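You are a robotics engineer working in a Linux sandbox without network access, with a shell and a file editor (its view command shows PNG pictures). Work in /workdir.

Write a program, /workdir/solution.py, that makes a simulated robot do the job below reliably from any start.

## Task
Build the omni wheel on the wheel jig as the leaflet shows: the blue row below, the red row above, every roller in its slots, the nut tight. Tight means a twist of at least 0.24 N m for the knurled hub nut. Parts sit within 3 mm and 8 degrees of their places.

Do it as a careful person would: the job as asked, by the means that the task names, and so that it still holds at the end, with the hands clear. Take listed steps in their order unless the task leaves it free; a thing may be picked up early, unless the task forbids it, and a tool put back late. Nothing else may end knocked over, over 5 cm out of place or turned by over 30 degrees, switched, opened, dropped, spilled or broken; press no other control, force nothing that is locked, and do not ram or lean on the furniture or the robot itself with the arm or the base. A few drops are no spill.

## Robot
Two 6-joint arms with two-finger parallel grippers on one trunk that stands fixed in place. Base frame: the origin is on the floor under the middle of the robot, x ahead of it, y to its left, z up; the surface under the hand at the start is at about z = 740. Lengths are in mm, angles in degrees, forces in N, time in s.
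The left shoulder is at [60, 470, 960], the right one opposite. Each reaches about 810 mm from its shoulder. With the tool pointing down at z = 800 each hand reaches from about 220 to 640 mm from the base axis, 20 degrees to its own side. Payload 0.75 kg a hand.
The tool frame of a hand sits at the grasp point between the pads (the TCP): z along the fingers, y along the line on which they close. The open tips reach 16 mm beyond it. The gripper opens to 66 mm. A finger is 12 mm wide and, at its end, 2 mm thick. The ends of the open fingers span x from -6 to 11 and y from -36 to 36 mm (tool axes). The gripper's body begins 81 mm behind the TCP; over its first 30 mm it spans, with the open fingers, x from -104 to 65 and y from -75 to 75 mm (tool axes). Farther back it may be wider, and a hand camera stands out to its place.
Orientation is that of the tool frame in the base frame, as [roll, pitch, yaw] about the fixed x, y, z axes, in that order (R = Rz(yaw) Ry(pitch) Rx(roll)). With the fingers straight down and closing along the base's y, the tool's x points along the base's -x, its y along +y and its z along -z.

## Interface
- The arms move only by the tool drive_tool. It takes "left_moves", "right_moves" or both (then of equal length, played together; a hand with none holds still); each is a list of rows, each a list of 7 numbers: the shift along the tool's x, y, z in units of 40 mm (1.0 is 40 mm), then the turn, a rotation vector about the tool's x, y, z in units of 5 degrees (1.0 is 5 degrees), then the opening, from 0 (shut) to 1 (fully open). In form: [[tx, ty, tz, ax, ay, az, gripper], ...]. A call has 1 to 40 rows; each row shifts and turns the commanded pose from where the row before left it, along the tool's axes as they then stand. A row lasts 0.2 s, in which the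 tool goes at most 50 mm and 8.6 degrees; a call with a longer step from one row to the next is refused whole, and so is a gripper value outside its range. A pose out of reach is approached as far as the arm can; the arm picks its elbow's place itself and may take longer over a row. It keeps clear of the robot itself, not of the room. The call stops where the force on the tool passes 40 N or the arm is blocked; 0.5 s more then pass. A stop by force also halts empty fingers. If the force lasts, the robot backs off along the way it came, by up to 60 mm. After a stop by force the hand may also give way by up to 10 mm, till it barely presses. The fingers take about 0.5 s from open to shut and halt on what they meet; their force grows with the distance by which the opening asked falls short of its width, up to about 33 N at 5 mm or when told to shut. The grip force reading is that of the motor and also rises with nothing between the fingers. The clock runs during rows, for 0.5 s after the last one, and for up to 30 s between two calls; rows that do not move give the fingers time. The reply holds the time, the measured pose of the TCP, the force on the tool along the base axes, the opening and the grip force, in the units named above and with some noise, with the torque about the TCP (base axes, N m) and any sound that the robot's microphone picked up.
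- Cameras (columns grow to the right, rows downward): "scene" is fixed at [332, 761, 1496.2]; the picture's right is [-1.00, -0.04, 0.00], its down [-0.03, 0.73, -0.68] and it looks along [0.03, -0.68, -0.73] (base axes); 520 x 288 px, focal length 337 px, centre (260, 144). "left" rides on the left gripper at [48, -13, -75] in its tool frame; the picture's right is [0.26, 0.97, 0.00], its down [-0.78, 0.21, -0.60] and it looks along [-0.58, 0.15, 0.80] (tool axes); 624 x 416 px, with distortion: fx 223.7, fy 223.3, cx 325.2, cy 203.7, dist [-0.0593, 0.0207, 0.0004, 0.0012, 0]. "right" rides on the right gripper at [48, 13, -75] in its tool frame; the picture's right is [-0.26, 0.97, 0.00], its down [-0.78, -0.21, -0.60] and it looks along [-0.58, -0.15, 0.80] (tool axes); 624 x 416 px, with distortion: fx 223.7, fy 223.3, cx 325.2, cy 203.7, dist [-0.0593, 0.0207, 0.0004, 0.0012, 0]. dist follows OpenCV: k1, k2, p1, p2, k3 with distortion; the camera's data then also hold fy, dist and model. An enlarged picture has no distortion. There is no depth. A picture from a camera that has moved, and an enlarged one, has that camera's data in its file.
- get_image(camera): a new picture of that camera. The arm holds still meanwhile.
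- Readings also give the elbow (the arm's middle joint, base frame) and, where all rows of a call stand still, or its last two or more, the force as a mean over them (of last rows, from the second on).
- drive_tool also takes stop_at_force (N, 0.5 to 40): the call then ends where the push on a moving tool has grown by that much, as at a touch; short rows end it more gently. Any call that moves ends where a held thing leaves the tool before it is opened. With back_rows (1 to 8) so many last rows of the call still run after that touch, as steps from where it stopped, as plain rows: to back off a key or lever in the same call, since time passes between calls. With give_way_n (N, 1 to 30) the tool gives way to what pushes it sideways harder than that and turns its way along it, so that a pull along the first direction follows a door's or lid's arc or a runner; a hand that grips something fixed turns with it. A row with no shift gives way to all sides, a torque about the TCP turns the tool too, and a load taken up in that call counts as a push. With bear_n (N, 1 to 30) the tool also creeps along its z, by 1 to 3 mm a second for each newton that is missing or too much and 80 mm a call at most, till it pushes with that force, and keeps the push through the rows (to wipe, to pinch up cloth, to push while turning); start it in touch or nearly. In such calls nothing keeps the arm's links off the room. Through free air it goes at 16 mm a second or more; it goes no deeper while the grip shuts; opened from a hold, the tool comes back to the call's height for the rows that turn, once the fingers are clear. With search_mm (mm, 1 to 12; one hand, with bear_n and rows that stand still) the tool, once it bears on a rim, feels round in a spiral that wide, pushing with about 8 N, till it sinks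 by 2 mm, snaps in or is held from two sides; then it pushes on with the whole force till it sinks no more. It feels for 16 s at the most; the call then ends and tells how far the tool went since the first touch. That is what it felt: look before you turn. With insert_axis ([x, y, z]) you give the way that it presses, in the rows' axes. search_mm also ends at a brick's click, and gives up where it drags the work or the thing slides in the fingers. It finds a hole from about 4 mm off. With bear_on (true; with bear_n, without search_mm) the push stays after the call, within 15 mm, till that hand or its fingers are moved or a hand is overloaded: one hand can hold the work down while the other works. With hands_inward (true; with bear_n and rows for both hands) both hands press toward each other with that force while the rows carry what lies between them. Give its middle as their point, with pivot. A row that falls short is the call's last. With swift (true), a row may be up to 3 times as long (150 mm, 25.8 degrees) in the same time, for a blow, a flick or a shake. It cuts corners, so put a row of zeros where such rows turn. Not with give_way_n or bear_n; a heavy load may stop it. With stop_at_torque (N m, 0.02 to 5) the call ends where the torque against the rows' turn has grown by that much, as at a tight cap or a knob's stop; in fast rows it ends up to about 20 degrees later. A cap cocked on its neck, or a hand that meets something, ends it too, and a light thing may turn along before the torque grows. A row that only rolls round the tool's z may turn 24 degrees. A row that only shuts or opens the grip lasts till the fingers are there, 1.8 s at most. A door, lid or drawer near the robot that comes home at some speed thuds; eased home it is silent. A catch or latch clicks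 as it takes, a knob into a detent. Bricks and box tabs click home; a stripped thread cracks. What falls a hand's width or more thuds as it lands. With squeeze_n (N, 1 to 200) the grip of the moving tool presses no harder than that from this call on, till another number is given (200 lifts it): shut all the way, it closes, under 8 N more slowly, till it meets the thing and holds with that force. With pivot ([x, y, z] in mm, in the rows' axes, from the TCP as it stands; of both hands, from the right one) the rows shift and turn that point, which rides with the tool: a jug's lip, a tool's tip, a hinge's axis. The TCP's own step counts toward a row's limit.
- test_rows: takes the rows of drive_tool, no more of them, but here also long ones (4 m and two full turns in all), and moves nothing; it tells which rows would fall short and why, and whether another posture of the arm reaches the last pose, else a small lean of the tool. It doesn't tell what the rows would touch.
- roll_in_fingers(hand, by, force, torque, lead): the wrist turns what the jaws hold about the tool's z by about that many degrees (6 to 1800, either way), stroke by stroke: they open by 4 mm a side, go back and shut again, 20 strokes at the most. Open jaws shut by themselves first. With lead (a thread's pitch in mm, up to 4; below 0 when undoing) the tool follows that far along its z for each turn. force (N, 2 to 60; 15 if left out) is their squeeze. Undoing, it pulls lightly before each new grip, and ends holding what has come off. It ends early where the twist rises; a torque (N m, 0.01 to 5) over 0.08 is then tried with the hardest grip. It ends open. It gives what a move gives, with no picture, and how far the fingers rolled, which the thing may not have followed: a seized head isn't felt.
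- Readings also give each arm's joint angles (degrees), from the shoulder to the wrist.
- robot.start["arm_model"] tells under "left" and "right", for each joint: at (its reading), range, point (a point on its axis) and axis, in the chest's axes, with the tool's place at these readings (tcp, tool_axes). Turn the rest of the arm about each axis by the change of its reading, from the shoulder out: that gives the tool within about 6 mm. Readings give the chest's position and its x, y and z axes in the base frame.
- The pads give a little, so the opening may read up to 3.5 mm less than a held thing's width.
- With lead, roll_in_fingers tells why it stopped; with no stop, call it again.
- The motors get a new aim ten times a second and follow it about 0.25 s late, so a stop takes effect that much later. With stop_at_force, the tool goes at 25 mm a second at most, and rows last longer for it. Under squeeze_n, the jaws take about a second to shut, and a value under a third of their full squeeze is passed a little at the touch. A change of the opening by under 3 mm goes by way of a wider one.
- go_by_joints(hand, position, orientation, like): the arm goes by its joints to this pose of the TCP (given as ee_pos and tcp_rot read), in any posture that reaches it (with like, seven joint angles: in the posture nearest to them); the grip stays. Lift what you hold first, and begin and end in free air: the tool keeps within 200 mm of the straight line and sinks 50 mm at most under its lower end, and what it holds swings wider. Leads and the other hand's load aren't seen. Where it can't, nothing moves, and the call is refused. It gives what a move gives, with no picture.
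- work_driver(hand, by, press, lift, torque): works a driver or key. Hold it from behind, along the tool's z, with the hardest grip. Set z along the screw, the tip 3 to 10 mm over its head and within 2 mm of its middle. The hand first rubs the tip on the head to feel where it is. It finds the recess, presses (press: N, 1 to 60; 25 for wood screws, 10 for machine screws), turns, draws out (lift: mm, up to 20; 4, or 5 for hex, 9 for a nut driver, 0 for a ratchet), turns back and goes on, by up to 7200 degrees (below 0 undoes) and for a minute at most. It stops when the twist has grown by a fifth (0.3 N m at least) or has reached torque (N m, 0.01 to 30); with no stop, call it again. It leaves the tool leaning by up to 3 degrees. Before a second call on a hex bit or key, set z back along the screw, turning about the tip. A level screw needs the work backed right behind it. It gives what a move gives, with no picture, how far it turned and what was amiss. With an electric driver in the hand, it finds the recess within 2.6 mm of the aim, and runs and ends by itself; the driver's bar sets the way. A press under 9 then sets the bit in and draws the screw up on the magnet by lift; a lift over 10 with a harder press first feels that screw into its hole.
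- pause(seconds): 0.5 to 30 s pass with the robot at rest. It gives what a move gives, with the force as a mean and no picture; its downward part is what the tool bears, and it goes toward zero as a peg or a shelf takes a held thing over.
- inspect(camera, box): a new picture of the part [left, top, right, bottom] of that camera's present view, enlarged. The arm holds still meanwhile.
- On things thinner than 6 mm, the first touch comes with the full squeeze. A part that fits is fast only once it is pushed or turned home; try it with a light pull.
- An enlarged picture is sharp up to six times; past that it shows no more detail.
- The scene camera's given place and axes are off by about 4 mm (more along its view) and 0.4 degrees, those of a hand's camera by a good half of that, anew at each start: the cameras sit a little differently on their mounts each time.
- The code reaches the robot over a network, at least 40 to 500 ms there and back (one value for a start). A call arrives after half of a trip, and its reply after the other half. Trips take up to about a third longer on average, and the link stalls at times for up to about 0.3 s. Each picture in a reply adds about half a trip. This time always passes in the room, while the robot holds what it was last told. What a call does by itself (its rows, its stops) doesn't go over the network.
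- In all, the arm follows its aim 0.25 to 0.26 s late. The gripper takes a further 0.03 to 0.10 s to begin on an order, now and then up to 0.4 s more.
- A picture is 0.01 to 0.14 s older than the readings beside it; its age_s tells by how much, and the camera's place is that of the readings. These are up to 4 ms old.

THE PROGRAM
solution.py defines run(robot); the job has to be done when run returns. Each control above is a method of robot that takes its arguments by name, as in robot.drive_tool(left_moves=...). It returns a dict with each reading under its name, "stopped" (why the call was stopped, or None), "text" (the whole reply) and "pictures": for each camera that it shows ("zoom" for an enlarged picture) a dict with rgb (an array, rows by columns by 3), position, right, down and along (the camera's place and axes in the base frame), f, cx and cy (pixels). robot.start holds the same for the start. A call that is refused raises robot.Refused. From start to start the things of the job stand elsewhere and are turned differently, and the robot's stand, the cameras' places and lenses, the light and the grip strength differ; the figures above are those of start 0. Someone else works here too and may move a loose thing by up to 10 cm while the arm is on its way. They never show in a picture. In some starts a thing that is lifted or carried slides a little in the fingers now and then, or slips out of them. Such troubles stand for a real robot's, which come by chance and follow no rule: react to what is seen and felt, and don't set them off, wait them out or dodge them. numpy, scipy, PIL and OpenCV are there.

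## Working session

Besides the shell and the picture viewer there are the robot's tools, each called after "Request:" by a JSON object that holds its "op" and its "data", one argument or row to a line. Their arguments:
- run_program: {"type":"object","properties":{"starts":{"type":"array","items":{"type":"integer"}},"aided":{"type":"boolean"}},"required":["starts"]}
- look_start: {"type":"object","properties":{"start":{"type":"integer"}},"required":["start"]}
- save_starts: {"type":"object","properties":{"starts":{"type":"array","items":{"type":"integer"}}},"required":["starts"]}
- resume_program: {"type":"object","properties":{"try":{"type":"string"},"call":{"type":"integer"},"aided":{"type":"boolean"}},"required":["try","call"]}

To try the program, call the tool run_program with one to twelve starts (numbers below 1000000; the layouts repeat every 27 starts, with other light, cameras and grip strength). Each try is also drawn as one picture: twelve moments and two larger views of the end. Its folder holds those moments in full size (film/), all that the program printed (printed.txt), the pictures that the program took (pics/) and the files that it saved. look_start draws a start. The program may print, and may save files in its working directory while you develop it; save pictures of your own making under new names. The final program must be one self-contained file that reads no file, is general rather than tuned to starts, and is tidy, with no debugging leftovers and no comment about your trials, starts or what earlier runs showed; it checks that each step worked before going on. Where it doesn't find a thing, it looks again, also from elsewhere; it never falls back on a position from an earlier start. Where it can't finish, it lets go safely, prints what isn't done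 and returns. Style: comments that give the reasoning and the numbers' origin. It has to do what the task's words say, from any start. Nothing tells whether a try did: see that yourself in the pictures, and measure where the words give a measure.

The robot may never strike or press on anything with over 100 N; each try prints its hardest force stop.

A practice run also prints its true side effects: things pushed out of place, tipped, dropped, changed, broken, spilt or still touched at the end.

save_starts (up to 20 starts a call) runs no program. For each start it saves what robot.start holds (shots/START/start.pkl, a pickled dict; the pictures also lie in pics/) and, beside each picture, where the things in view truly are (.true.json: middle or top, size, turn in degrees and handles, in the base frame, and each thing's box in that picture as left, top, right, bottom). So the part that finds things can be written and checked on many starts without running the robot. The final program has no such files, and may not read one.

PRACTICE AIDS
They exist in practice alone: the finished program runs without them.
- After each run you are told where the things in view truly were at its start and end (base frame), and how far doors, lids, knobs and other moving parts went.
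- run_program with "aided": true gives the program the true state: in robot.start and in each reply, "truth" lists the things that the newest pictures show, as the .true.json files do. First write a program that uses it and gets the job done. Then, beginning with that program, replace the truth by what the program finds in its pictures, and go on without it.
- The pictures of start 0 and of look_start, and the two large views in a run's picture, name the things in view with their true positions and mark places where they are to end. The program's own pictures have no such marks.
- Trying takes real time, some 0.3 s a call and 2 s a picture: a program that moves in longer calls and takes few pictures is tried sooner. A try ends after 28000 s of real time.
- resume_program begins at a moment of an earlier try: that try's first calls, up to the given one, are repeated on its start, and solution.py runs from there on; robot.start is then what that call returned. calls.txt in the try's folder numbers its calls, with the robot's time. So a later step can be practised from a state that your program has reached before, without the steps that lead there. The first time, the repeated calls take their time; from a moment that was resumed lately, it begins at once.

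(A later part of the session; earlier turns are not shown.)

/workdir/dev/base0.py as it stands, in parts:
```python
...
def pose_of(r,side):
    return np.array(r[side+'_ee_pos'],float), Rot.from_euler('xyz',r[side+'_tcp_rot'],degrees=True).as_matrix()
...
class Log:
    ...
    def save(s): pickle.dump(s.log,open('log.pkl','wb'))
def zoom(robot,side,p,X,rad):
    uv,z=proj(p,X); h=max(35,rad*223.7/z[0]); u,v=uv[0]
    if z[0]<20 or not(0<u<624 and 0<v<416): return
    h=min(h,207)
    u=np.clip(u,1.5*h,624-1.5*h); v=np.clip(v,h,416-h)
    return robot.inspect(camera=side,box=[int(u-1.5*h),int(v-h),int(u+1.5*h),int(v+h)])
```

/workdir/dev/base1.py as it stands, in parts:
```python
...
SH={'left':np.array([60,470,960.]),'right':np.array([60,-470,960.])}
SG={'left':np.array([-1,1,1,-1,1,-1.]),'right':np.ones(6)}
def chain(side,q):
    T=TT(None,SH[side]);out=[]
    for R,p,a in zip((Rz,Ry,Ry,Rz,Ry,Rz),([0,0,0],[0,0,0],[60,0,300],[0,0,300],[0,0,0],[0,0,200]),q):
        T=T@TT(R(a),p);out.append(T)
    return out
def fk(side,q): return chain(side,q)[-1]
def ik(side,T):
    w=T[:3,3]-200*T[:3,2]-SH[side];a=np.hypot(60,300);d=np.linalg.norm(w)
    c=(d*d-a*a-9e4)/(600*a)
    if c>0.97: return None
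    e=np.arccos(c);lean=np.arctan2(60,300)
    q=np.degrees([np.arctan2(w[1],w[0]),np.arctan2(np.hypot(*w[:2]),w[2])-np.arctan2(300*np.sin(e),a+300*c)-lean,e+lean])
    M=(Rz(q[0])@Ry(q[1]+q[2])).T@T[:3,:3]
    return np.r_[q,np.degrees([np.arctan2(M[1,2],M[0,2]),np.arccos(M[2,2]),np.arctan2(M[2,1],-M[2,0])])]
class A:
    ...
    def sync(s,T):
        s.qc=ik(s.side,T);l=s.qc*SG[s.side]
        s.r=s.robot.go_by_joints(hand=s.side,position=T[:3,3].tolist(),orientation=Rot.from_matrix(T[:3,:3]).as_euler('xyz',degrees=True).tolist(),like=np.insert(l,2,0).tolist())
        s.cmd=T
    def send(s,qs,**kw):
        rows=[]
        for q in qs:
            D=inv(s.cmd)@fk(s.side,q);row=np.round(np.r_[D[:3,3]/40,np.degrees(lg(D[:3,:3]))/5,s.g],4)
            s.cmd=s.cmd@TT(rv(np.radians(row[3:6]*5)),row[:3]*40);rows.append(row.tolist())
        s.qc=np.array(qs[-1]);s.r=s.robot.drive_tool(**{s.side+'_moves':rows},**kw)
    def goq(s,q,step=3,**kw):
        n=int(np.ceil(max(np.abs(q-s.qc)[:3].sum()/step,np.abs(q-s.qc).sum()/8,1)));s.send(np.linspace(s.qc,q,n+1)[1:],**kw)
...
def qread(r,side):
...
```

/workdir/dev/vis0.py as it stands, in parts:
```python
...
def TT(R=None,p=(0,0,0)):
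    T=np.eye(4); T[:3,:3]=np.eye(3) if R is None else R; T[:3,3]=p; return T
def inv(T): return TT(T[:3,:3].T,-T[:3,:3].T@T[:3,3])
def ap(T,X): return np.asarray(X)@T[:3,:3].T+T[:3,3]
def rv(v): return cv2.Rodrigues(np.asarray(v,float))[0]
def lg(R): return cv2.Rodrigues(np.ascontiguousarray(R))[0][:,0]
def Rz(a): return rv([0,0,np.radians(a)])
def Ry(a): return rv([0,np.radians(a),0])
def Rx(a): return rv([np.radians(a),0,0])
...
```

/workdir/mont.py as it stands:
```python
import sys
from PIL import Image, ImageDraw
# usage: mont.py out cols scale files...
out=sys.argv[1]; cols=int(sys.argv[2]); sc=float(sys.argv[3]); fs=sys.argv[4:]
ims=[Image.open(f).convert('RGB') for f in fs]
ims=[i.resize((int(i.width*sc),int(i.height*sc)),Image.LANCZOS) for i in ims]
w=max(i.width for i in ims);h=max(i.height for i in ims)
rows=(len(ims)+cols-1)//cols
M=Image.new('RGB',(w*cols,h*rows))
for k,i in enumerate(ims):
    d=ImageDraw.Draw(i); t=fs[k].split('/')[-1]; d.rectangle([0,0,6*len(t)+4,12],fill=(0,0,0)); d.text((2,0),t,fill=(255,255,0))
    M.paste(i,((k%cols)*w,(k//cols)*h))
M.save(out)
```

```bash
cd /workdir
cat >> dev/base1.py <<'EOF'
def jac(side,q,p=None):
    C=chain(side,q);ax=np.array([c[:3,k] for c,k in zip(C,(2,1,1,2,1,2))]);pt=np.array([c[:3,3] for c in C])
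    return np.vstack([np.cross(ax*np.pi/180,(pt[5] if p is None else p)-pt).T,ax.T])
class B(A):
    u=np.zeros(6)
    def width(s,q):
        r=np.hypot(*(chain(s.side,q)[4][:2,3]-SH[s.side][:2]))
        return np.array([.2,1.4*r/550,.9,.35,.4,.35])*s.k
    k=0.85
    def step(s,qs,**kw):
        q0=s.q();c0=s.qc.copy();w=s.width(q0)/2;prev=c0;u=s.u.copy()
        for q in qs: u=np.clip(u+q-prev,-w,w);prev=q
        s.send(qs,**kw);q1=s.q();d=q1-q0
        if np.abs(d).max()<4:
            u=np.clip(s.u+(s.qc-c0)-d,-w,w);u=np.where(np.abs(d)>0.12,np.sign(d)*w,u)
        s.u=u
    def servo(s,T,out,txy=.4,tz=.8,trot=1.0,n=10):
        for it in range(n+1):
            q=s.q();M=fk(s.side,q);e=np.r_[T[:3,3]-M[:3,3],np.degrees(lg(T[:3,:3]@M[:3,:3].T))];out.append(e)
            if (np.hypot(*e[:2])<txy and abs(e[2])<tz and np.linalg.norm(e[3:])<trot) or it==n: return
            J=jac(s.side,q);W=1/np.array([txy/2,txy/2,tz,trot,trot,trot]);w=s.width(q)/2;best=None
            for lock in ([],[1],[2],[1,2]):
                reg=np.full(6,.3);reg[lock]=1e4
                dq=np.linalg.lstsq(np.vstack([J*W[:,None],np.diag(reg)]),np.r_[e*W,np.zeros(6)],rcond=None)[0]
                slack=np.where(np.abs(dq)>0.03,np.sign(dq)*w-s.u,0)
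                cost=np.sum(((J@dq-e)*W)**2)+0.5*np.abs(slack[1:3]).sum()
                if best is None or cost<best[0]: best=(cost,dq,slack)
            _,dq,slack=best
            m=int(np.ceil(np.linalg.norm(e[:3])/4))
            s.step([s.qc+slack+dq*(k+1)/m for k in range(m)])
EOF
cat > solution.py <<'EOF'
import sys; sys.path.insert(0,'/workdir/dev')
from base1 import *
def run(robot):
    robot=Log(robot)
    L=B(robot,'left');R=B(robot,'right');out=[]
    R.sync(TT(Ry(180),[330,-450,1000]))
    L.sync(TT(Rz(-40)@Ry(160),[450,150,930]))
    rng=np.random.default_rng(0)
    for i in range(20):
        while True:
            T=TT(Rz(-40)@Rx(rng.uniform(-20,20))@Ry(180-rng.uniform(0,35))@Rz(rng.uniform(-90,90)),[rng.uniform(400,560),rng.uniform(0,200),850])
            if ik('left',T) is not None and ik('left',TT(None,[0,0,40])@T) is not None and ik('left',T)[4]>25: break
        q=ik('left',TT(None,[0,0,40])@T)+L.qc-L.q()-L.u
        n=int(np.ceil(max(np.abs(q-L.qc)[:3].sum()/4,np.abs(q-L.qc).sum()/8,1)));L.step(np.linspace(L.qc,q,n+1)[1:])
        for dz,t in((12,1.0),(0,.4)):
            o=[];L.servo(TT(None,[0,0,dz])@T,o,t,2*t);out.append(o)
    pickle.dump(out,open('out.pkl','wb'))
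    L.goq(ik('left',TT(Rz(-70)@Ry(160)@Rz(15),[370,30,900])))
    R.sync(TT(Rz(20)@Ry(180),[420,-170,860]))
    for yaw,g in ((20,0.35),(110,0.35),(20,1),(-70,0.0)):
        R.g=g;R.goq(ik('right',TT(Rz(yaw)@Ry(180),[420,-170,860])));r=robot.pause(seconds=0.5)
        pic=robot.inspect(camera='left',box=[0,0,624,416])['pictures']['zoom']
        zoom(robot,'left',pic,np.array([420,-170,875]),55);zoom(robot,'left',pic,np.array([420,-170,930]),110)
    for g in (1,0.7,0.35,0):
        R.g=L.g=g;R.send([R.qc]);L.send([L.qc]);robot.pause(seconds=0.5)
        for c in ('left','right'): robot.inspect(camera=c,box=[0,0,624,416]);robot.inspect(camera=c,box=[205,80,445,240])
    robot.save()
EOF
```

```text
(no output)
```

Request:
{"op": "run_program", "data": {
  "starts": [1]
}}

```text
start 1: the program ran to its end; ended at 359 s after 275 calls; force stops 0; side effects: none; picture: runs/008_start1/film.png
truly, at the start (base frame, mm): hexagon hub middle [289.0, 6.0, 776.0], turned -33.0 degrees; blue slotted disc middle [419.0, 289.0, 758.0], turned -82.0 degrees; blue cover disc middle [445.0, 470.0, 754.0], turned -84.0 degrees; rubber roller middle [299.0, 230.0, 751.0], turned 46.0 degrees; rubber roller middle [473.0, -194.0, 751.0], turned -96.0 degrees; rubber roller middle [620.0, -73.0, 751.0], turned 111.0 degrees; rubber roller middle [440.0, 196.0, 751.0], turned -47.0 degrees; rubber roller middle [608.0, 158.0, 751.0], turned 44.0 degrees; rubber roller middle [654.0, -238.0, 751.0], turned -8.0 degrees; red slotted disc middle [545.0, 289.0, 758.0], turned -71.0 degrees; red cover disc middle [612.0, 479.0, 748.0], turned 131.0 degrees; rubber roller middle [516.0, 8.0, 759.0], turned -90.0 degrees; rubber roller middle [407.0, 39.0,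 759.0], turned -179.0 degrees; rubber roller middle [492.0, 99.0, 761.0], turned 109.0 degrees; rubber roller middle [612.0, 91.0, 751.0], turned -126.0 degrees; rubber roller middle [543.0, 181.0, 761.0], turned 76.0 degrees
truly, at the end (base frame, mm): hexagon hub middle [289.0, 6.0, 776.0], turned -33.0 degrees; blue slotted disc middle [419.0, 289.0, 758.0], turned -82.0 degrees; blue cover disc middle [445.0, 470.0, 754.0], turned -84.0 degrees; rubber roller middle [299.0, 230.0, 751.0], turned 46.0 degrees; rubber roller middle [473.0, -194.0, 751.0], turned -96.0 degrees; rubber roller middle [620.0, -73.0, 751.0], turned 111.0 degrees; rubber roller middle [440.0, 196.0, 751.0], turned -47.0 degrees; rubber roller middle [608.0, 158.0, 751.0], turned 44.0 degrees; rubber roller middle [654.0, -238.0, 751.0], turned -8.0 degrees; red slotted disc middle [545.0, 289.0, 758.0], turned -71.0 degrees; red cover disc middle [612.0, 479.0, 748.0], turned 131.0 degrees; rubber roller middle [516.0, 8.0, 759.0], turned -90.0 degrees; rubber roller middle [407.0, 39.0, 759.0], turned -179.0 degrees; rubber roller middle [492.0, 99.0, 761.0], turned 109.0 degrees; rubber roller middle [612.0, 91.0, 751.0], turned -126.0 degrees; rubber roller middle [543.0, 181.0, 761.0], turned 76.0 degrees
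```

```bash
cd /workdir; python3 - <<'EOF'
import pickle,glob,numpy as np
out=pickle.load(open(sorted(glob.glob('runs/*/out.pkl'))[-1],'rb'))
for a,b in zip(out[::2],out[1::2]):
    print(' | '.join(' '.join('%.1f/%.1f'%(np.hypot(*e[:2]),e[2]) for e in o[1:]) for o in (a,b)),'rot %.1f'%np.linalg.norm(b[-1][3:]))
EOF
d=$(ls -d runs/008*); f=($d/pics/*zoom.png); python3 mont.py /tmp/m.png 4 0.75 ${f[1]} ${f[2]} ${f[4]} ${f[5]} ${f[7]} ${f[11]} ${f[12]} ${f[13]} ${f[20]} ${f[21]} ${f[23]} ${f[25]}
```

```text
0.7/-4.3 0.8/2.0 1.3/0.2 1.0/-0.5 | 1.0/-1.0 1.0/1.3 1.1/1.2 1.0/-0.3 0.9/-0.6 0.3/-0.4 rot 0.3
0.6/-6.2 1.0/1.0 | 1.2/1.3 0.6/1.3 1.1/2.5 1.8/2.9 2.3/1.9 0.4/1.5 0.6/0.4 1.1/0.2 0.4/-0.6 rot 0.3
1.8/0.6 1.2/1.0 0.6/1.1 | 2.2/-1.9 1.1/0.8 1.4/-0.5 1.5/-0.3 0.2/0.1 rot 0.3
0.5/-7.0 0.3/0.3 | 2.1/1.6 0.1/0.5 rot 0.4
1.3/0.6 1.6/4.3 1.0/2.7 0.6/2.3 1.4/-1.6 1.0/-2.8 0.7/1.6 0.6/3.9 1.7/2.9 0.5/0.0 | 1.8/-4.5 2.1/-3.5 2.1/-0.5 0.9/0.5 1.1/0.1 0.6/-0.7 1.1/-0.7 0.8/-0.5 0.5/-0.2 0.7/-0.4 rot 0.3
0.8/-5.3 0.5/-1.5 | 0.3/-1.4 1.3/1.7 0.6/0.0 0.9/-0.2 0.5/0.1 2.1/-0.1 0.6/0.1 2.5/-0.2 1.0/-0.0 1.6/0.4 rot 0.5
2.8/3.3 1.5/-5.4 1.3/-2.4 1.2/0.5 0.8/1.7 | 1.0/-2.0 0.8/0.5 0.6/1.0 1.1/3.0 0.5/-1.0 0.6/-1.2 1.0/-1.8 1.2/0.2 0.5/-0.9 0.9/-0.4 rot 0.6
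0.6/-7.4 4.6/6.9 1.0/-1.7 | 0.7/-0.5 1.8/3.1 0.7/0.5 1.3/-0.7 1.9/-1.6 0.5/-1.5 1.8/-0.5 0.1/0.5 3.2/4.4 2.6/4.6 rot 0.9
0.8/-3.2 0.1/-0.8 | 0.2/-0.7 rot 0.3
0.8/0.8 | 0.3/0.4 rot 0.6
1.6/-0.7 1.6/1.8 1.2/-1.0 1.3/-0.4 1.0/-0.4 | 1.3/0.5 1.1/0.3 0.5/1.5 1.2/3.3 2.2/3.7 1.5/-0.2 1.7/-1.9 1.5/-2.2 0.2/-1.6 1.4/0.3 rot 0.6
2.3/2.6 0.8/0.5 | 1.5/-3.9 0.1/-1.0 1.0/0.2 2.2/0.2 0.1/0.4 rot 0.3
1.8/-1.0 2.3/3.4 1.3/1.3 0.3/1.5 | 2.2/-8.1 1.5/-0.5 1.5/0.6 1.5/0.8 0.5/1.5 0.2/1.9 0.8/-0.0 0.7/-1.0 1.1/-0.8 1.8/-0.2 rot 0.4
1.5/-8.0 0.9/-0.2 | 0.5/1.1 1.9/2.6 0.4/1.4 0.6/1.2 0.7/1.0 0.6/0.8 0.9/0.9 0.6/-0.1 1.9/0.7 0.6/-1.2 rot 0.3
1.9/0.6 1.7/1.5 0.3/3.5 0.3/0.2 | 0.4/-2.1 0.9/-0.6 2.4/3.1 1.4/3.5 0.3/1.2 2.6/1.4 2.0/-0.9 0.8/-0.5 0.5/-1.5 1.2/-1.8 rot 0.6
1.6/-5.8 1.2/-2.2 1.0/-1.1 | 3.3/-4.0 2.3/2.9 1.2/2.2 0.7/3.4 1.3/2.6 1.3/0.7 1.1/0.3 1.6/0.1 0.1/0.1 rot 0.4
0.5/-3.9 0.6/0.1 | 0.6/-0.6 0.1/-0.0 rot 0.4
3.2/4.9 0.8/4.0 1.5/1.6 1.9/-2.3 1.8/-3.0 1.1/-0.9 0.9/0.1 | 0.9/-1.6 0.4/0.2 1.4/0.6 0.9/-0.1 0.3/0.8 rot 0.1
0.4/-5.1 1.4/-0.2 0.2/0.0 | 0.4/-0.1 rot 0.2
1.1/-0.4 0.7/0.6 | 0.5/0.5 0.5/-0.2 2.5/-0.3 1.2/-0.2 1.1/-0.1 1.3/0.2 1.1/0.1 2.0/0.3 0.1/-0.3 rot 0.5
```

View /tmp/m.png

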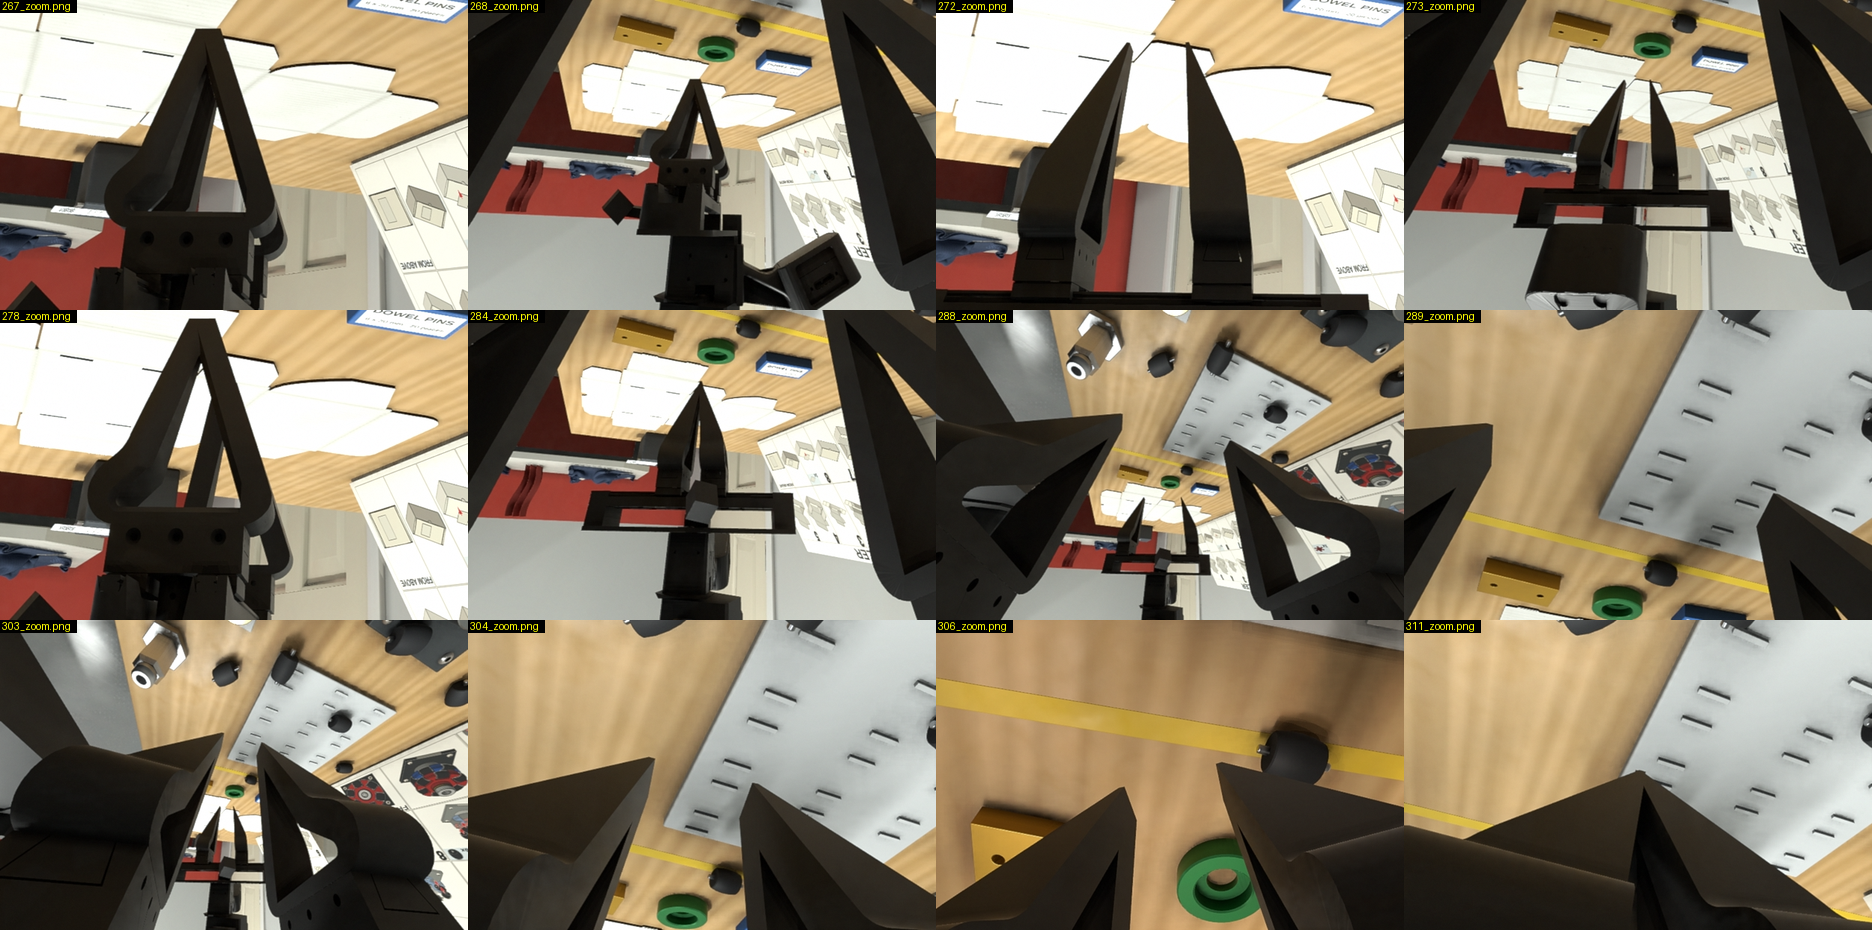

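```bash
cd /workdir; cat > /tmp/a.py <<'EOF'
import pickle,glob,sys
sys.path.insert(0,'dev')
from base1 import *
np.set_printoptions(precision=2,suppress=True,linewidth=190,floatmode='fixed')
out=pickle.load(open('runs/007_start1/out.pkl','rb'))
for i,(tag,qc,q,r) in enumerate(out[:36]):
    p,R=pose_of(r,'left');C=fk('left',qc)
    print(tag[:2],Rot.from_matrix(C[:3,:3]).as_euler('xyz',degrees=True),r['left_tcp_rot'],C[:3,3],r['left_ee_pos'],(Rot.from_matrix(C[:3,:3]).as_quat()*100))
EOF
python3 /tmp/a.py | sed -n '4,36p'
```

```text
pa [180.00  20.00 140.00] [-179.9, 18.9, 140.1] [500.00  90.00 880.00] [498.3, 92.0, 874.2] [33.68 92.54 -5.94 16.32]
bi [177.03  17.00 141.03] [177.4, 15.9, 141.1] [520.46 123.01 849.94] [517.3, 124.3, 842.9] [32.62 93.33 -2.51 14.78]
st [177.00  16.97 141.04] [177.3, 15.9, 141.0] [520.65 123.35 849.64] [517.5, 124.6, 842.4] [32.61 93.34 -2.48 14.77]
st [176.97  16.94 141.05] [177.3, 15.9, 141.0] [520.84 123.69 849.34] [517.6, 124.8, 842.3] [32.60 93.35 -2.45 14.75]
st [176.95  16.91 141.06] [177.3, 15.8, 141.0] [521.02 124.03 849.04] [517.8, 125.0, 841.5] [32.59 93.36 -2.41 14.73]
st [176.92  16.87 141.07] [177.3, 15.8, 141.0] [521.21 124.37 848.75] [517.9, 125.1, 841.3] [32.58 93.36 -2.38 14.72]
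st [176.89  16.84 141.08] [177.3, 15.8, 141.0] [521.40 124.71 848.45] [518.5, 125.5, 841.3] [32.57 93.37 -2.35 14.70]
st [176.86  16.81 141.09] [176.8, 15.9, 140.7] [521.58 125.05 848.15] [519.6, 126.8, 841.3] [32.56 93.38 -2.31 14.68]
st [176.83  16.78 141.10] [176.8, 15.9, 140.7] [521.77 125.39 847.86] [519.9, 126.7, 841.2] [32.55 93.38 -2.28 14.67]
st [176.80  16.75 141.11] [176.8, 15.9, 140.7] [521.95 125.73 847.56] [519.8, 126.8, 840.9] [32.54 93.39 -2.25 14.65]
st [176.78  16.72 141.12] [176.8, 15.8, 140.7] [522.14 126.07 847.26] [518.9, 127.1, 839.7] [32.53 93.40 -2.21 14.63]
st [176.75  16.69 141.14] [176.8, 15.8, 140.7] [522.32 126.41 846.97] [518.8, 127.2, 839.4] [32.52 93.40 -2.18 14.62]
st [176.72  16.66 141.15] [176.8, 15.8, 140.7] [522.51 126.76 846.67] [518.9, 127.4, 839.3] [32.50 93.41 -2.15 14.60]
st [176.69  16.63 141.16] [176.7, 15.3, 140.9] [522.69 127.10 846.37] [518.3, 128.9, 837.7] [32.49 93.42 -2.11 14.58]
st [176.66  16.60 141.17] [176.7, 15.3, 140.9] [522.88 127.44 846.08] [518.4, 129.0, 837.7] [32.48 93.43 -2.08 14.57]
st [176.63  16.57 141.18] [176.7, 15.3, 141.0] [523.06 127.78 845.78] [519.2, 129.6, 837.3] [32.47 93.43 -2.04 14.55]
pa [176.63  16.57 141.18] [176.7, 15.3, 141.0] [523.06 127.78 845.78] [519.4, 129.7, 837.0] [32.47 93.43 -2.04 14.55]
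bi [179.57  19.59 140.14] [179.5, 17.0, 140.1] [503.06  94.50 875.75] [499.9, 100.0, 852.2] [33.53 92.66 -5.45 16.12]
st [179.60  19.62 140.13] [179.5, 17.0, 140.1] [502.85  94.17 876.06] [499.8, 100.0, 852.4] [33.54 92.65 -5.49 16.13]
st [179.63  19.64 140.12] [179.5, 17.0, 140.2] [502.63  93.85 876.36] [499.8, 100.1, 852.7] [33.55 92.65 -5.52 16.14]
st [179.66  19.67 140.11] [179.5, 17.0, 140.3] [502.41  93.53 876.66] [499.6, 99.9, 852.9] [33.56 92.64 -5.56 16.16]
st [179.69  19.70 140.10] [179.5, 17.3, 140.2] [502.19  93.21 876.96] [499.7, 98.9, 853.2] [33.57 92.63 -5.59 16.17]
st [179.72  19.73 140.09] [179.6, 17.3, 140.3] [501.98  92.89 877.27] [499.1, 98.4, 853.4] [33.58 92.62 -5.63 16.19]
st [179.75  19.76 140.08] [179.6, 17.3, 140.3] [501.76  92.56 877.57] [498.8, 98.0, 853.6] [33.60 92.61 -5.66 16.20]
st [179.79  19.79 140.07] [179.6, 17.4, 140.3] [501.54  92.24 877.87] [498.5, 97.7, 853.9] [33.61 92.60 -5.69 16.22]
st [179.82  19.82 140.06] [179.6, 17.4, 140.3] [501.32  91.92 878.18] [498.5, 97.7, 854.2] [33.62 92.59 -5.73 16.23]
st [179.85  19.85 140.05] [179.7, 17.4, 140.3] [501.10  91.60 878.48] [497.8, 96.8, 854.3] [33.63 92.59 -5.76 16.25]
st [179.88  19.88 140.04] [179.7, 17.4, 140.3] [500.88  91.28 878.79] [497.7, 96.6, 854.5] [33.64 92.58 -5.80 16.26]
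st [179.91  19.91 140.03] [179.7, 17.3, 140.3] [500.66  90.96 879.09] [497.3, 96.5, 854.7] [33.65 92.57 -5.83 16.27]
st [179.94  19.94 140.02] [179.7, 17.4, 140.3] [500.44  90.64 879.39] [497.2, 96.3, 855.4] [33.66 92.56 -5.87 16.29]
st [179.97  19.97 140.01] [179.7, 17.8, 140.1] [500.22  90.32 879.70] [496.6, 95.5, 856.2] [33.67 92.55 -5.90 16.30]
st [180.00  20.00 140.00] [179.8, 17.5, 140.2] [500.00  90.00 880.00] [495.7, 96.0, 856.4] [33.68 92.54 -5.94 16.32]
pa [180.00  20.00 140.00] [179.9, 17.6, 140.2] [500.00  90.00 880.00] [495.8, 95.6, 857.6] [33.68 92.54 -5.94 16.32]
```

```bash
cd /workdir; cat > /tmp/a.py <<'EOF'
import pickle,glob,sys
sys.path.insert(0,'dev')
from base1 import *
np.set_printoptions(precision=2,suppress=True,linewidth=190,floatmode='fixed')
log=pickle.load(open('runs/008_start1/log.pkl','rb'))
rec=[]
for n,kw,r in log:
    if n=='go_by_joints' and kw['hand']=='left':
        T=TT(Rot.from_euler('xyz',kw['orientation'],degrees=True).as_matrix(),kw['position']);p,R=pose_of(r,'left');Tm=TT(R,p);print(p-T[:3,3],np.degrees(lg(R@T[:3,:3].T)))
    if n=='drive_tool' and 'left_moves' in kw:
        for row in np.array(kw['left_moves']): D=TT(rv(np.radians(row[3:6]*5)),row[:3]*40);T=T@D;Tm=Tm@D
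        rec.append((T,Tm,qread(r,'left'),np.r_[r['left_wrist_force'],r['left_ft_torque']],row))
pickle.dump(rec,open('/tmp/rec.pkl','wb'))
for k in (0,1):
  ok=[x for x in rec if ik('left',x[k]) is not None]
  d=np.array([ik('left',x[k])-x[2] for x in ok])
  for lever in (0,60,100,200):
    tau=np.array([-(jac('left',x[2],ap(fk('left',x[2]),[0,0,lever-200]))*np.r_[[180/np.pi/1000]*3,1,1,1][:,None]).T@x[3] for x in ok])
    P=[np.polyfit(tau[:,j],d[:,j],1) for j in range(6)]
    print(k,lever,'kp',np.array([1/p[0] for p in P]),'b',np.array([p[1] for p in P]),'res',np.array([np.std(d[:,j]-np.polyval(P[j],tau[:,j])) for j in range(6)]),'tau',tau.std(0))
out=pickle.load(open('runs/007_start1/out.pkl','rb'))
p,R=pose_of(out[0][3],'left');O=TT(R,p)@inv(fk('left',out[0][1]))
for i in (9,10,15,16,23,24,32,33):
    for C in (fk('left',out[i][1]),O@fk('left',out[i][1])): print(i,Rot.from_matrix(C[:3,:3]).as_euler('xyz',degrees=True),C[:3,2]*100,C[:3,1]*100,C[:3,3],Rot.from_matrix(C[:3,:3]).as_rotvec()*100)
EOF
python3 /tmp/a.py
```

```text
[ -1.80   1.40 -17.10] [1.48 1.76 0.10]
0 0 kp [ 6.55  2.36  3.00  0.62  1.19 -5.14] b [-0.02 -1.10 -0.10  0.01 -0.31 -0.03] res [0.14 0.28 0.40 0.23 0.33 0.29] tau [0.25 1.67 0.63 0.07 0.17 0.04]
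0 60 kp [  7.85   1.93   4.45   0.70 -36.60  -5.14] b [-0.03 -1.09 -0.09  0.00 -0.34 -0.03] res [0.14 0.30 0.39 0.23 0.36 0.29] tau [0.27 1.35 1.00 0.07 0.45 0.04]
0 100 kp [ 10.05   1.83   5.84   0.96 -24.14  -5.14] b [-0.03 -1.07 -0.08  0.00 -0.34 -0.03] res [0.14 0.38 0.40 0.24 0.36 0.29] tau [0.31 1.20 1.29 0.08 0.77 0.04]
0 200 kp [ 20.30   3.56   9.74   2.69 -35.21  -5.14] b [-0.02 -1.02 -0.08  0.01 -0.34 -0.03] res [0.14 0.68 0.40 0.25 0.35 0.29] tau [0.44 1.20 2.06 0.13 1.59 0.04]
1 0 kp [7.07 2.38 3.03 0.80 1.26 3.30] b [-0.02  0.80 -0.03 -0.09 -0.01 -0.06] res [0.14 0.28 0.40 0.33 0.35 0.33] tau [0.25 1.67 0.63 0.07 0.17 0.04]
1 60 kp [  8.85   1.95   4.61   0.76 185.14   3.30] b [-0.02  0.82 -0.02 -0.09 -0.03 -0.06] res [0.14 0.29 0.40 0.33 0.37 0.33] tau [0.27 1.35 1.00 0.07 0.45 0.04]
1 100 kp [ 11.68   1.85   6.10   0.94 -46.19   3.30] b [-0.02  0.83 -0.01 -0.09 -0.03 -0.06] res [0.14 0.38 0.40 0.34 0.37 0.33] tau [0.31 1.20 1.29 0.08 0.77 0.04]
1 200 kp [ 25.58   3.63  10.29   1.93 -53.43   3.30] b [-0.02  0.88 -0.01 -0.09 -0.04 -0.06] res [0.15 0.68 0.41 0.34 0.37 0.33] tau [0.44 1.20 2.06 0.13 1.59 0.04]
9 [176.89  16.84 141.08] [ 25.92 -13.95 -95.57] [61.50 78.68  5.19] [521.40 124.71 848.45] [ 93.72 268.70  -6.75]
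9 [176.97  15.84 141.27] [ 24.58 -12.93 -96.07] [61.35 78.81  5.09] [519.44 126.78 844.39] [ 93.93 270.43  -6.06]
10 [176.86  16.81 141.09] [ 25.92 -13.88 -95.58] [61.48 78.69  5.24] [521.58 125.05 848.15] [ 93.70 268.74  -6.65]
10 [176.94  15.81 141.28] [ 24.57 -12.85 -96.08] [61.33 78.82  5.14] [519.62 127.13 844.10] [ 93.91 270.47  -5.96]
15 [176.72  16.66 141.15] [ 25.88 -13.50 -95.64] [61.35 78.78  5.48] [522.51 126.76 846.67] [ 93.59 268.97  -6.18]
15 [176.80  15.66 141.33] [ 24.53 -12.47 -96.14] [61.20 78.90  5.38] [520.52 128.85 842.62] [ 93.80 270.69  -5.48]
16 [176.69  16.63 141.16] [ 25.87 -13.42 -95.66] [61.33 78.79  5.53] [522.69 127.10 846.37] [ 93.57 269.01  -6.08]
16 [176.77  15.63 141.34] [ 24.53 -12.40 -96.15] [61.18 78.92  5.43] [520.70 129.20 842.32] [ 93.78 270.74  -5.38]
23 [179.66  19.67 140.11] [ 26.21 -21.14 -94.16] [63.98 76.85  0.55] [502.41  93.53 876.66] [ 95.81 264.43 -15.86]
23 [179.76  18.67 140.31] [ 24.90 -20.13 -94.73] [63.76 77.03  0.40] [500.95  95.27 872.56] [ 95.97 266.19 -15.24]
24 [179.69  19.70 140.10] [ 26.21 -21.22 -94.14] [64.01 76.83  0.50] [502.19  93.21 876.96] [ 95.83 264.39 -15.96]
24 [179.79  18.70 140.30] [ 24.90 -20.20 -94.72] [63.79 77.01  0.34] [500.74  94.94 872.87] [ 96.00 266.15 -15.34]
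32 [179.94  19.94 140.02] [ 26.20 -21.83 -94.00] [64.22 76.65  0.10] [500.44  90.64 879.39] [ 96.02 264.02 -16.74]
32 [-179.96   18.94  140.22] [ 24.90 -20.82 -94.59] [64.00 76.84 -0.06] [499.03  92.35 875.29] [ 96.18 265.79 -16.13]
33 [179.97  19.97 140.01] [ 26.20 -21.91 -93.99] [64.25 76.63  0.05] [500.22  90.32 879.70] [ 96.04 263.97 -16.84]
33 [-179.93   18.97  140.21] [ 24.90 -20.90 -94.57] [64.03 76.81 -0.11] [498.82  92.02 875.60] [ 96.20 265.74 -16.23]
```

```bash
cd /workdir; cat > /tmp/a.py <<'EOF'
import pickle,glob,sys
sys.path.insert(0,'dev')
from base1 import *
np.set_printoptions(precision=2,suppress=True,linewidth=190,floatmode='fixed')
rec=pickle.load(open('/tmp/rec.pkl','rb'))
def tau_of(x,mode):
    J=jac('left',x[2],ap(fk('left',x[2]),[0,0,-200]))*np.r_[[180/np.pi/1000]*3,1,1,1][:,None]
    if mode: J[3:,:3]=0
    return -J.T@x[3]
for mode in (0,1):
  tau=np.array([tau_of(x,mode) for x in rec])
  G=np.array([[np.sin(np.radians(x[2][1]+11)),np.sin(np.radians(x[2][1]+x[2][2])),np.sin(np.radians(x[2][1]+x[2][2]+x[2][4])),1] for x in rec])
  for rp,rr in ((0,0),(1,0),(0,1),(1,1)):
    def rd(T):
        e=Rot.from_matrix(T[:3,:3]).as_euler('xyz',degrees=True)
        return TT(Rot.from_euler('xyz',np.round(e) if rr else e,degrees=True).as_matrix(),np.round(T[:3,3]) if rp else T[:3,3])
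    d=np.array([ik('left',rd(x[0]))-x[2] for x in rec]);R=[];K=[]
    for j in range(6):
        A=np.c_[tau[:,j],G];c=np.linalg.lstsq(A,d[:,j],rcond=None)[0];R.append(d[:,j]-A@c);K.append(1/c[0])
    R=np.array(R).T
    E=np.array([jac('left',x[2])@r for x,r in zip(rec,R)])
    print(mode,rp,rr,np.array(K),R.std(0),'cart',E.std(0))
EOF
python3 /tmp/a.py
```

```text
0 0 0 [ 6.31  2.37  2.72  0.62  1.16 -5.01] [0.14 0.23 0.38 0.22 0.31 0.28] cart [0.99 1.09 1.75 0.22 0.21 0.22]
0 1 0 [ 6.44  2.39  2.80  0.62  1.25 -5.13] [0.14 0.23 0.39 0.22 0.31 0.28] cart [1.00 1.10 1.73 0.22 0.21 0.22]
0 0 1 [  7.44   2.37   2.72   0.51   1.92 -15.64] [0.18 0.31 0.59 0.49 0.59 0.56] cart [0.98 1.09 1.74 0.34 0.36 0.37]
0 1 1 [  7.63   2.39   2.80   0.52   2.21 -17.62] [0.18 0.30 0.57 0.49 0.58 0.57] cart [0.99 1.11 1.72 0.34 0.36 0.37]
1 0 0 [ 5.88  2.38  3.08  0.62  1.16 -5.01] [0.13 0.23 0.38 0.22 0.31 0.28] cart [0.97 1.10 1.78 0.22 0.21 0.22]
1 1 0 [ 6.01  2.39  3.22  0.62  1.25 -5.13] [0.14 0.23 0.39 0.22 0.31 0.28] cart [0.99 1.11 1.77 0.22 0.21 0.22]
1 0 1 [  7.06   2.37   3.22   0.51   1.92 -15.64] [0.18 0.31 0.59 0.49 0.59 0.56] cart [1.00 1.12 1.79 0.34 0.36 0.37]
1 1 1 [  7.25   2.38   3.37   0.52   2.21 -17.62] [0.18 0.30 0.58 0.49 0.58 0.57] cart [1.01 1.14 1.78 0.34 0.36 0.37]
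```

```bash
cd /workdir; cat > /tmp/a.py <<'EOF'
import pickle,glob,sys
sys.path.insert(0,'dev')
from base1 import *
np.set_printoptions(precision=2,suppress=True,linewidth=190,floatmode='fixed',sign=' ')
rec=pickle.load(open('/tmp/rec.pkl','rb'))
def tau_of(x):
    J=jac('left',x[2],ap(fk('left',x[2]),[0,0,-200]))*np.r_[[180/np.pi/1000]*3,1,1,1][:,None]
    return -J.T@x[3]
qc=np.array([ik('left',x[0]) for x in rec]);q=np.array([x[2] for x in rec]);tau=np.array([tau_of(x) for x in rec])
for i in range(58,74): print(i,qc[i]-qc[i-1],'dq',q[i]-q[i-1],'d',qc[i]-q[i],'tau',tau[i,:5])
d=qc-q-tau/np.array([5,2.4,1.9,.7,.7,1e9]);d-=d.mean(0)
for lag in (1,2,4,8,16): print(lag,np.array([np.corrcoef(d[lag:,j],d[:-lag,j])[0,1] for j in range(6)]))
print(np.corrcoef(np.diff(d,axis=0).T))
E=np.array([np.kron(np.eye(2),Rz(-x[2][0]))@jac('left',x[2])@r for x,r in zip(rec[1:],np.diff(d,axis=0))]);print(np.percentile(np.abs(E),[50,75,90,97],axis=0))
EOF
python3 /tmp/a.py
```

```text
58 [ -10.21   -7.85    5.35   28.75  -10.83 -113.00] dq [  -9.99   -5.87    4.97   28.18  -10.16 -112.35] d [-0.20 -2.55  0.33  0.42 -0.67 -0.41] tau [-0.05 -3.02  0.52  0.10 -0.16]
59 [-0.07  0.00  2.80  0.48 -4.80 -0.92] dq [-0.11 -0.31  2.61  0.77 -4.71 -0.94] d [-0.16 -2.24  0.52  0.13 -0.75 -0.39] tau [ 0.02 -1.88  0.79  0.02 -0.18]
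60 [-0.02  1.68  0.00 -0.34 -0.02 -0.24] dq [ 0.03  0.13  0.48 -0.31 -0.47 -0.66] d [-0.21 -0.68  0.05  0.11 -0.30  0.04] tau [-0.07  0.49 -0.66 -0.04  0.20]
61 [-0.04  1.32  0.15  0.68 -0.91  0.44] dq [ 0.00  1.15  0.20  0.33 -0.89  0.54] d [-0.25 -0.51  0.00  0.46 -0.32 -0.06] tau [-0.19  1.09  0.18  0.10 -0.19]
62 [-0.04  0.15  0.00  0.05 -0.13 -0.65] dq [ 0.01  0.25  0.12  0.14 -0.07 -0.11] d [-0.30 -0.61 -0.12  0.37 -0.38 -0.60] tau [ 0.04  1.09 -0.20  0.05 -0.09]
63 [-0.06  0.00 -0.98 -0.37  0.54 -0.27] dq [-0.07  0.03 -0.38 -0.20  0.14 -0.46] d [-0.29 -0.64 -0.72  0.21  0.02 -0.40] tau [-0.36  1.21 -0.93 -0.09  0.19]
64 [ 0.01 -0.01  0.00  0.43  0.11  0.46] dq [-0.05  0.00 -0.03  0.10 -0.02  0.16] d [-0.24 -0.65 -0.69  0.54  0.15 -0.11] tau [-0.16  0.73 -0.29  0.07 -0.18]
65 [ 0.16  0.00  0.01  0.05  0.15  0.00] dq [-0.06  0.06 -0.08  0.50  0.42 -0.05] d [-0.02 -0.71 -0.59  0.08 -0.12 -0.05] tau [ 0.10  1.10 -0.74  0.06  0.19]
66 [ 0.10 -0.02 -0.00 -0.71 -0.49  0.02] dq [-0.00  0.00 -0.01 -0.57 -0.52  0.03] d [ 0.08 -0.73 -0.59 -0.05 -0.08 -0.06] tau [ 0.35  1.15  0.14 -0.05 -0.17]
67 [ 0.12 -0.02 -0.00  0.39  0.72  0.06] dq [ 0.25 -0.04  0.04 -0.22  0.41  0.27] d [-0.05 -0.71 -0.62  0.55  0.22 -0.28] tau [ 0.35  0.43 -0.22 -0.01  0.21]
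68 [-0.29 -0.00  0.02  0.57 -0.44 -0.47] dq [ 0.00 -0.01  0.04  0.70 -0.19 -0.38] d [-0.34 -0.70 -0.64  0.42 -0.04 -0.37] tau [-0.21  0.68 -0.14  0.11 -0.17]
69 [-0.15 -0.00  0.00 -0.62  0.40  0.39] dq [-0.40  0.07 -0.11  0.18  0.18 -0.30] d [-0.09 -0.77 -0.53 -0.38  0.19  0.32] tau [ 0.16  0.64  0.23 -0.10 -0.06]
70 [ 0.40 -0.02 -0.00 -0.75  0.02  0.63] dq [ 0.10  0.08 -0.14 -0.57  0.31  0.30] d [ 0.21 -0.87 -0.40 -0.55 -0.10  0.65] tau [ 0.40  0.92 -0.11 -0.07  0.21]
71 [  4.85   7.85 -22.29 -17.51  10.56 143.97] dq [  5.09   7.89 -22.54 -17.89  10.73 144.36] d [-0.03 -0.91 -0.15 -0.17 -0.27  0.26] tau [ 0.04  0.82  0.43 -0.08 -0.12]
72 [-0.37 -0.00  6.47  0.35 -6.45  0.55] dq [-0.11  0.21  6.08  0.04 -6.38  0.68] d [-0.28 -1.12  0.24  0.13 -0.34  0.13] tau [ 0.08  0.12  0.60  0.06 -0.20]
73 [-0.04  0.51 -2.26 -0.43  1.17 -0.36] dq [-0.18  0.43 -2.45  0.03  1.68 -0.38] d [-0.14 -1.04  0.44 -0.33 -0.85  0.16] tau [-0.14  1.70 -0.58 -0.06  0.18]
1 [ 0.53  0.59  0.51  0.35  0.27  0.39]
2 [ 0.13  0.48  0.38  0.14  0.27  0.09]
4 [ 0.16  0.34  0.10  0.16  0.03  0.01]
8 [ 0.07  0.34  0.24 -0.04  0.23 -0.01]
16 [ 0.12  0.11 -0.03 -0.09 -0.03 -0.07]
[[ 1.00 -0.04  0.04 -0.32 -0.07  0.20]
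 [-0.04  1.00 -0.50  0.10  0.58 -0.10]
 [ 0.04 -0.50  1.00 -0.09 -0.84  0.03]
 [-0.32  0.10 -0.09  1.00  0.02 -0.58]
 [-0.07  0.58 -0.84  0.02  1.00 -0.03]
 [ 0.20 -0.10  0.03 -0.58 -0.03  1.00]]
[[ 0.81  0.79  1.64  0.14  0.26  0.19]
 [ 1.25  1.45  2.62  0.24  0.45  0.34]
 [ 2.01  2.15  3.79  0.32  0.59  0.46]
 [ 2.58  2.76  5.57  0.39  0.78  0.55]]
```

```bash
cd /workdir; cat > solution.py <<'EOF'
import sys; sys.path.insert(0,'/workdir/dev')
from base1 import *
def run(robot):
    L=B(robot,'left');out={}
    T=TT(Ry(180),[560,470,900])
    def stair(tag,row,n,**kw):
        L.sync(T);o=[]
        for i in range(n):
            r=robot.drive_tool(left_moves=[[*row,1.0]],**kw);o.append((r['left_ee_pos'],r['left_tcp_rot'],qread(r,'left'),r['left_wrist_force']))
        out[tag]=o
    stair('rz',[0,0,0,0,0,0.02],36)
    stair('ty',[0,0.005,0,0,0,0],36)
    stair('rx',[0,0,0,0.02,0,0],36)
    stair('ry',[0,0,0,0,0.02,0],36)
    stair('tx',[-0.005,0,0,0,0,0],50)
    stair('tz',[0,0,0.005,0,0,0],50)
    pickle.dump(out,open('out.pkl','wb'))
EOF
```

```text
(no output)
```

Request:
{"op": "run_program", "data": {
  "starts": [1]
}}

```text
start 1: the program ran to its end; ended at 232 s after 250 calls; force stops 0; side effects: none; picture: runs/009_start1/film.png
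truly, at the start (base frame, mm): hexagon hub middle [289.0, 6.0, 776.0], turned -33.0 degrees; blue slotted disc middle [419.0, 289.0, 758.0], turned -82.0 degrees; blue cover disc middle [445.0, 470.0, 754.0], turned -84.0 degrees; rubber roller middle [299.0, 230.0, 751.0], turned 46.0 degrees; rubber roller middle [473.0, -194.0, 751.0], turned -96.0 degrees; rubber roller middle [620.0, -73.0, 751.0], turned 111.0 degrees; rubber roller middle [440.0, 196.0, 751.0], turned -47.0 degrees; rubber roller middle [608.0, 158.0, 751.0], turned 44.0 degrees; rubber roller middle [654.0, -238.0, 751.0], turned -8.0 degrees; red slotted disc middle [545.0, 289.0, 758.0], turned -71.0 degrees; red cover disc middle [612.0, 479.0, 748.0], turned 131.0 degrees; rubber roller middle [516.0, 8.0, 759.0], turned -90.0 degrees; rubber roller middle [407.0, 39.0, 759.0], turned -179.0 degrees; rubber roller middle [492.0, 99.0, 761.0], turned 109.0 degrees; rubber roller middle [612.0, 91.0, 751.0], turned -126.0 degrees; rubber roller middle [543.0, 181.0, 761.0], turned 76.0 degrees
truly, at the end (base frame, mm): hexagon hub middle [289.0, 6.0, 776.0], turned -33.0 degrees; blue slotted disc middle [419.0, 289.0, 758.0], turned -82.0 degrees; blue cover disc middle [445.0, 470.0, 754.0], turned -84.0 degrees; rubber roller middle [299.0, 230.0, 751.0], turned 46.0 degrees; rubber roller middle [473.0, -194.0, 751.0], turned -96.0 degrees; rubber roller middle [620.0, -73.0, 751.0], turned 111.0 degrees; rubber roller middle [440.0, 196.0, 751.0], turned -47.0 degrees; rubber roller middle [608.0, 158.0, 751.0], turned 44.0 degrees; rubber roller middle [654.0, -238.0, 751.0], turned -8.0 degrees; red slotted disc middle [545.0, 289.0, 758.0], turned -71.0 degrees; red cover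 disc middle [612.0, 479.0, 748.0], turned 131.0 degrees; rubber roller middle [516.0, 8.0, 759.0], turned -90.0 degrees; rubber roller middle [407.0, 39.0, 759.0], turned -179.0 degrees; rubber roller middle [492.0, 99.0, 761.0], turned 109.0 degrees; rubber roller middle [612.0, 91.0, 751.0], turned -126.0 degrees; rubber roller middle [543.0, 181.0, 761.0], turned 76.0 degrees
```

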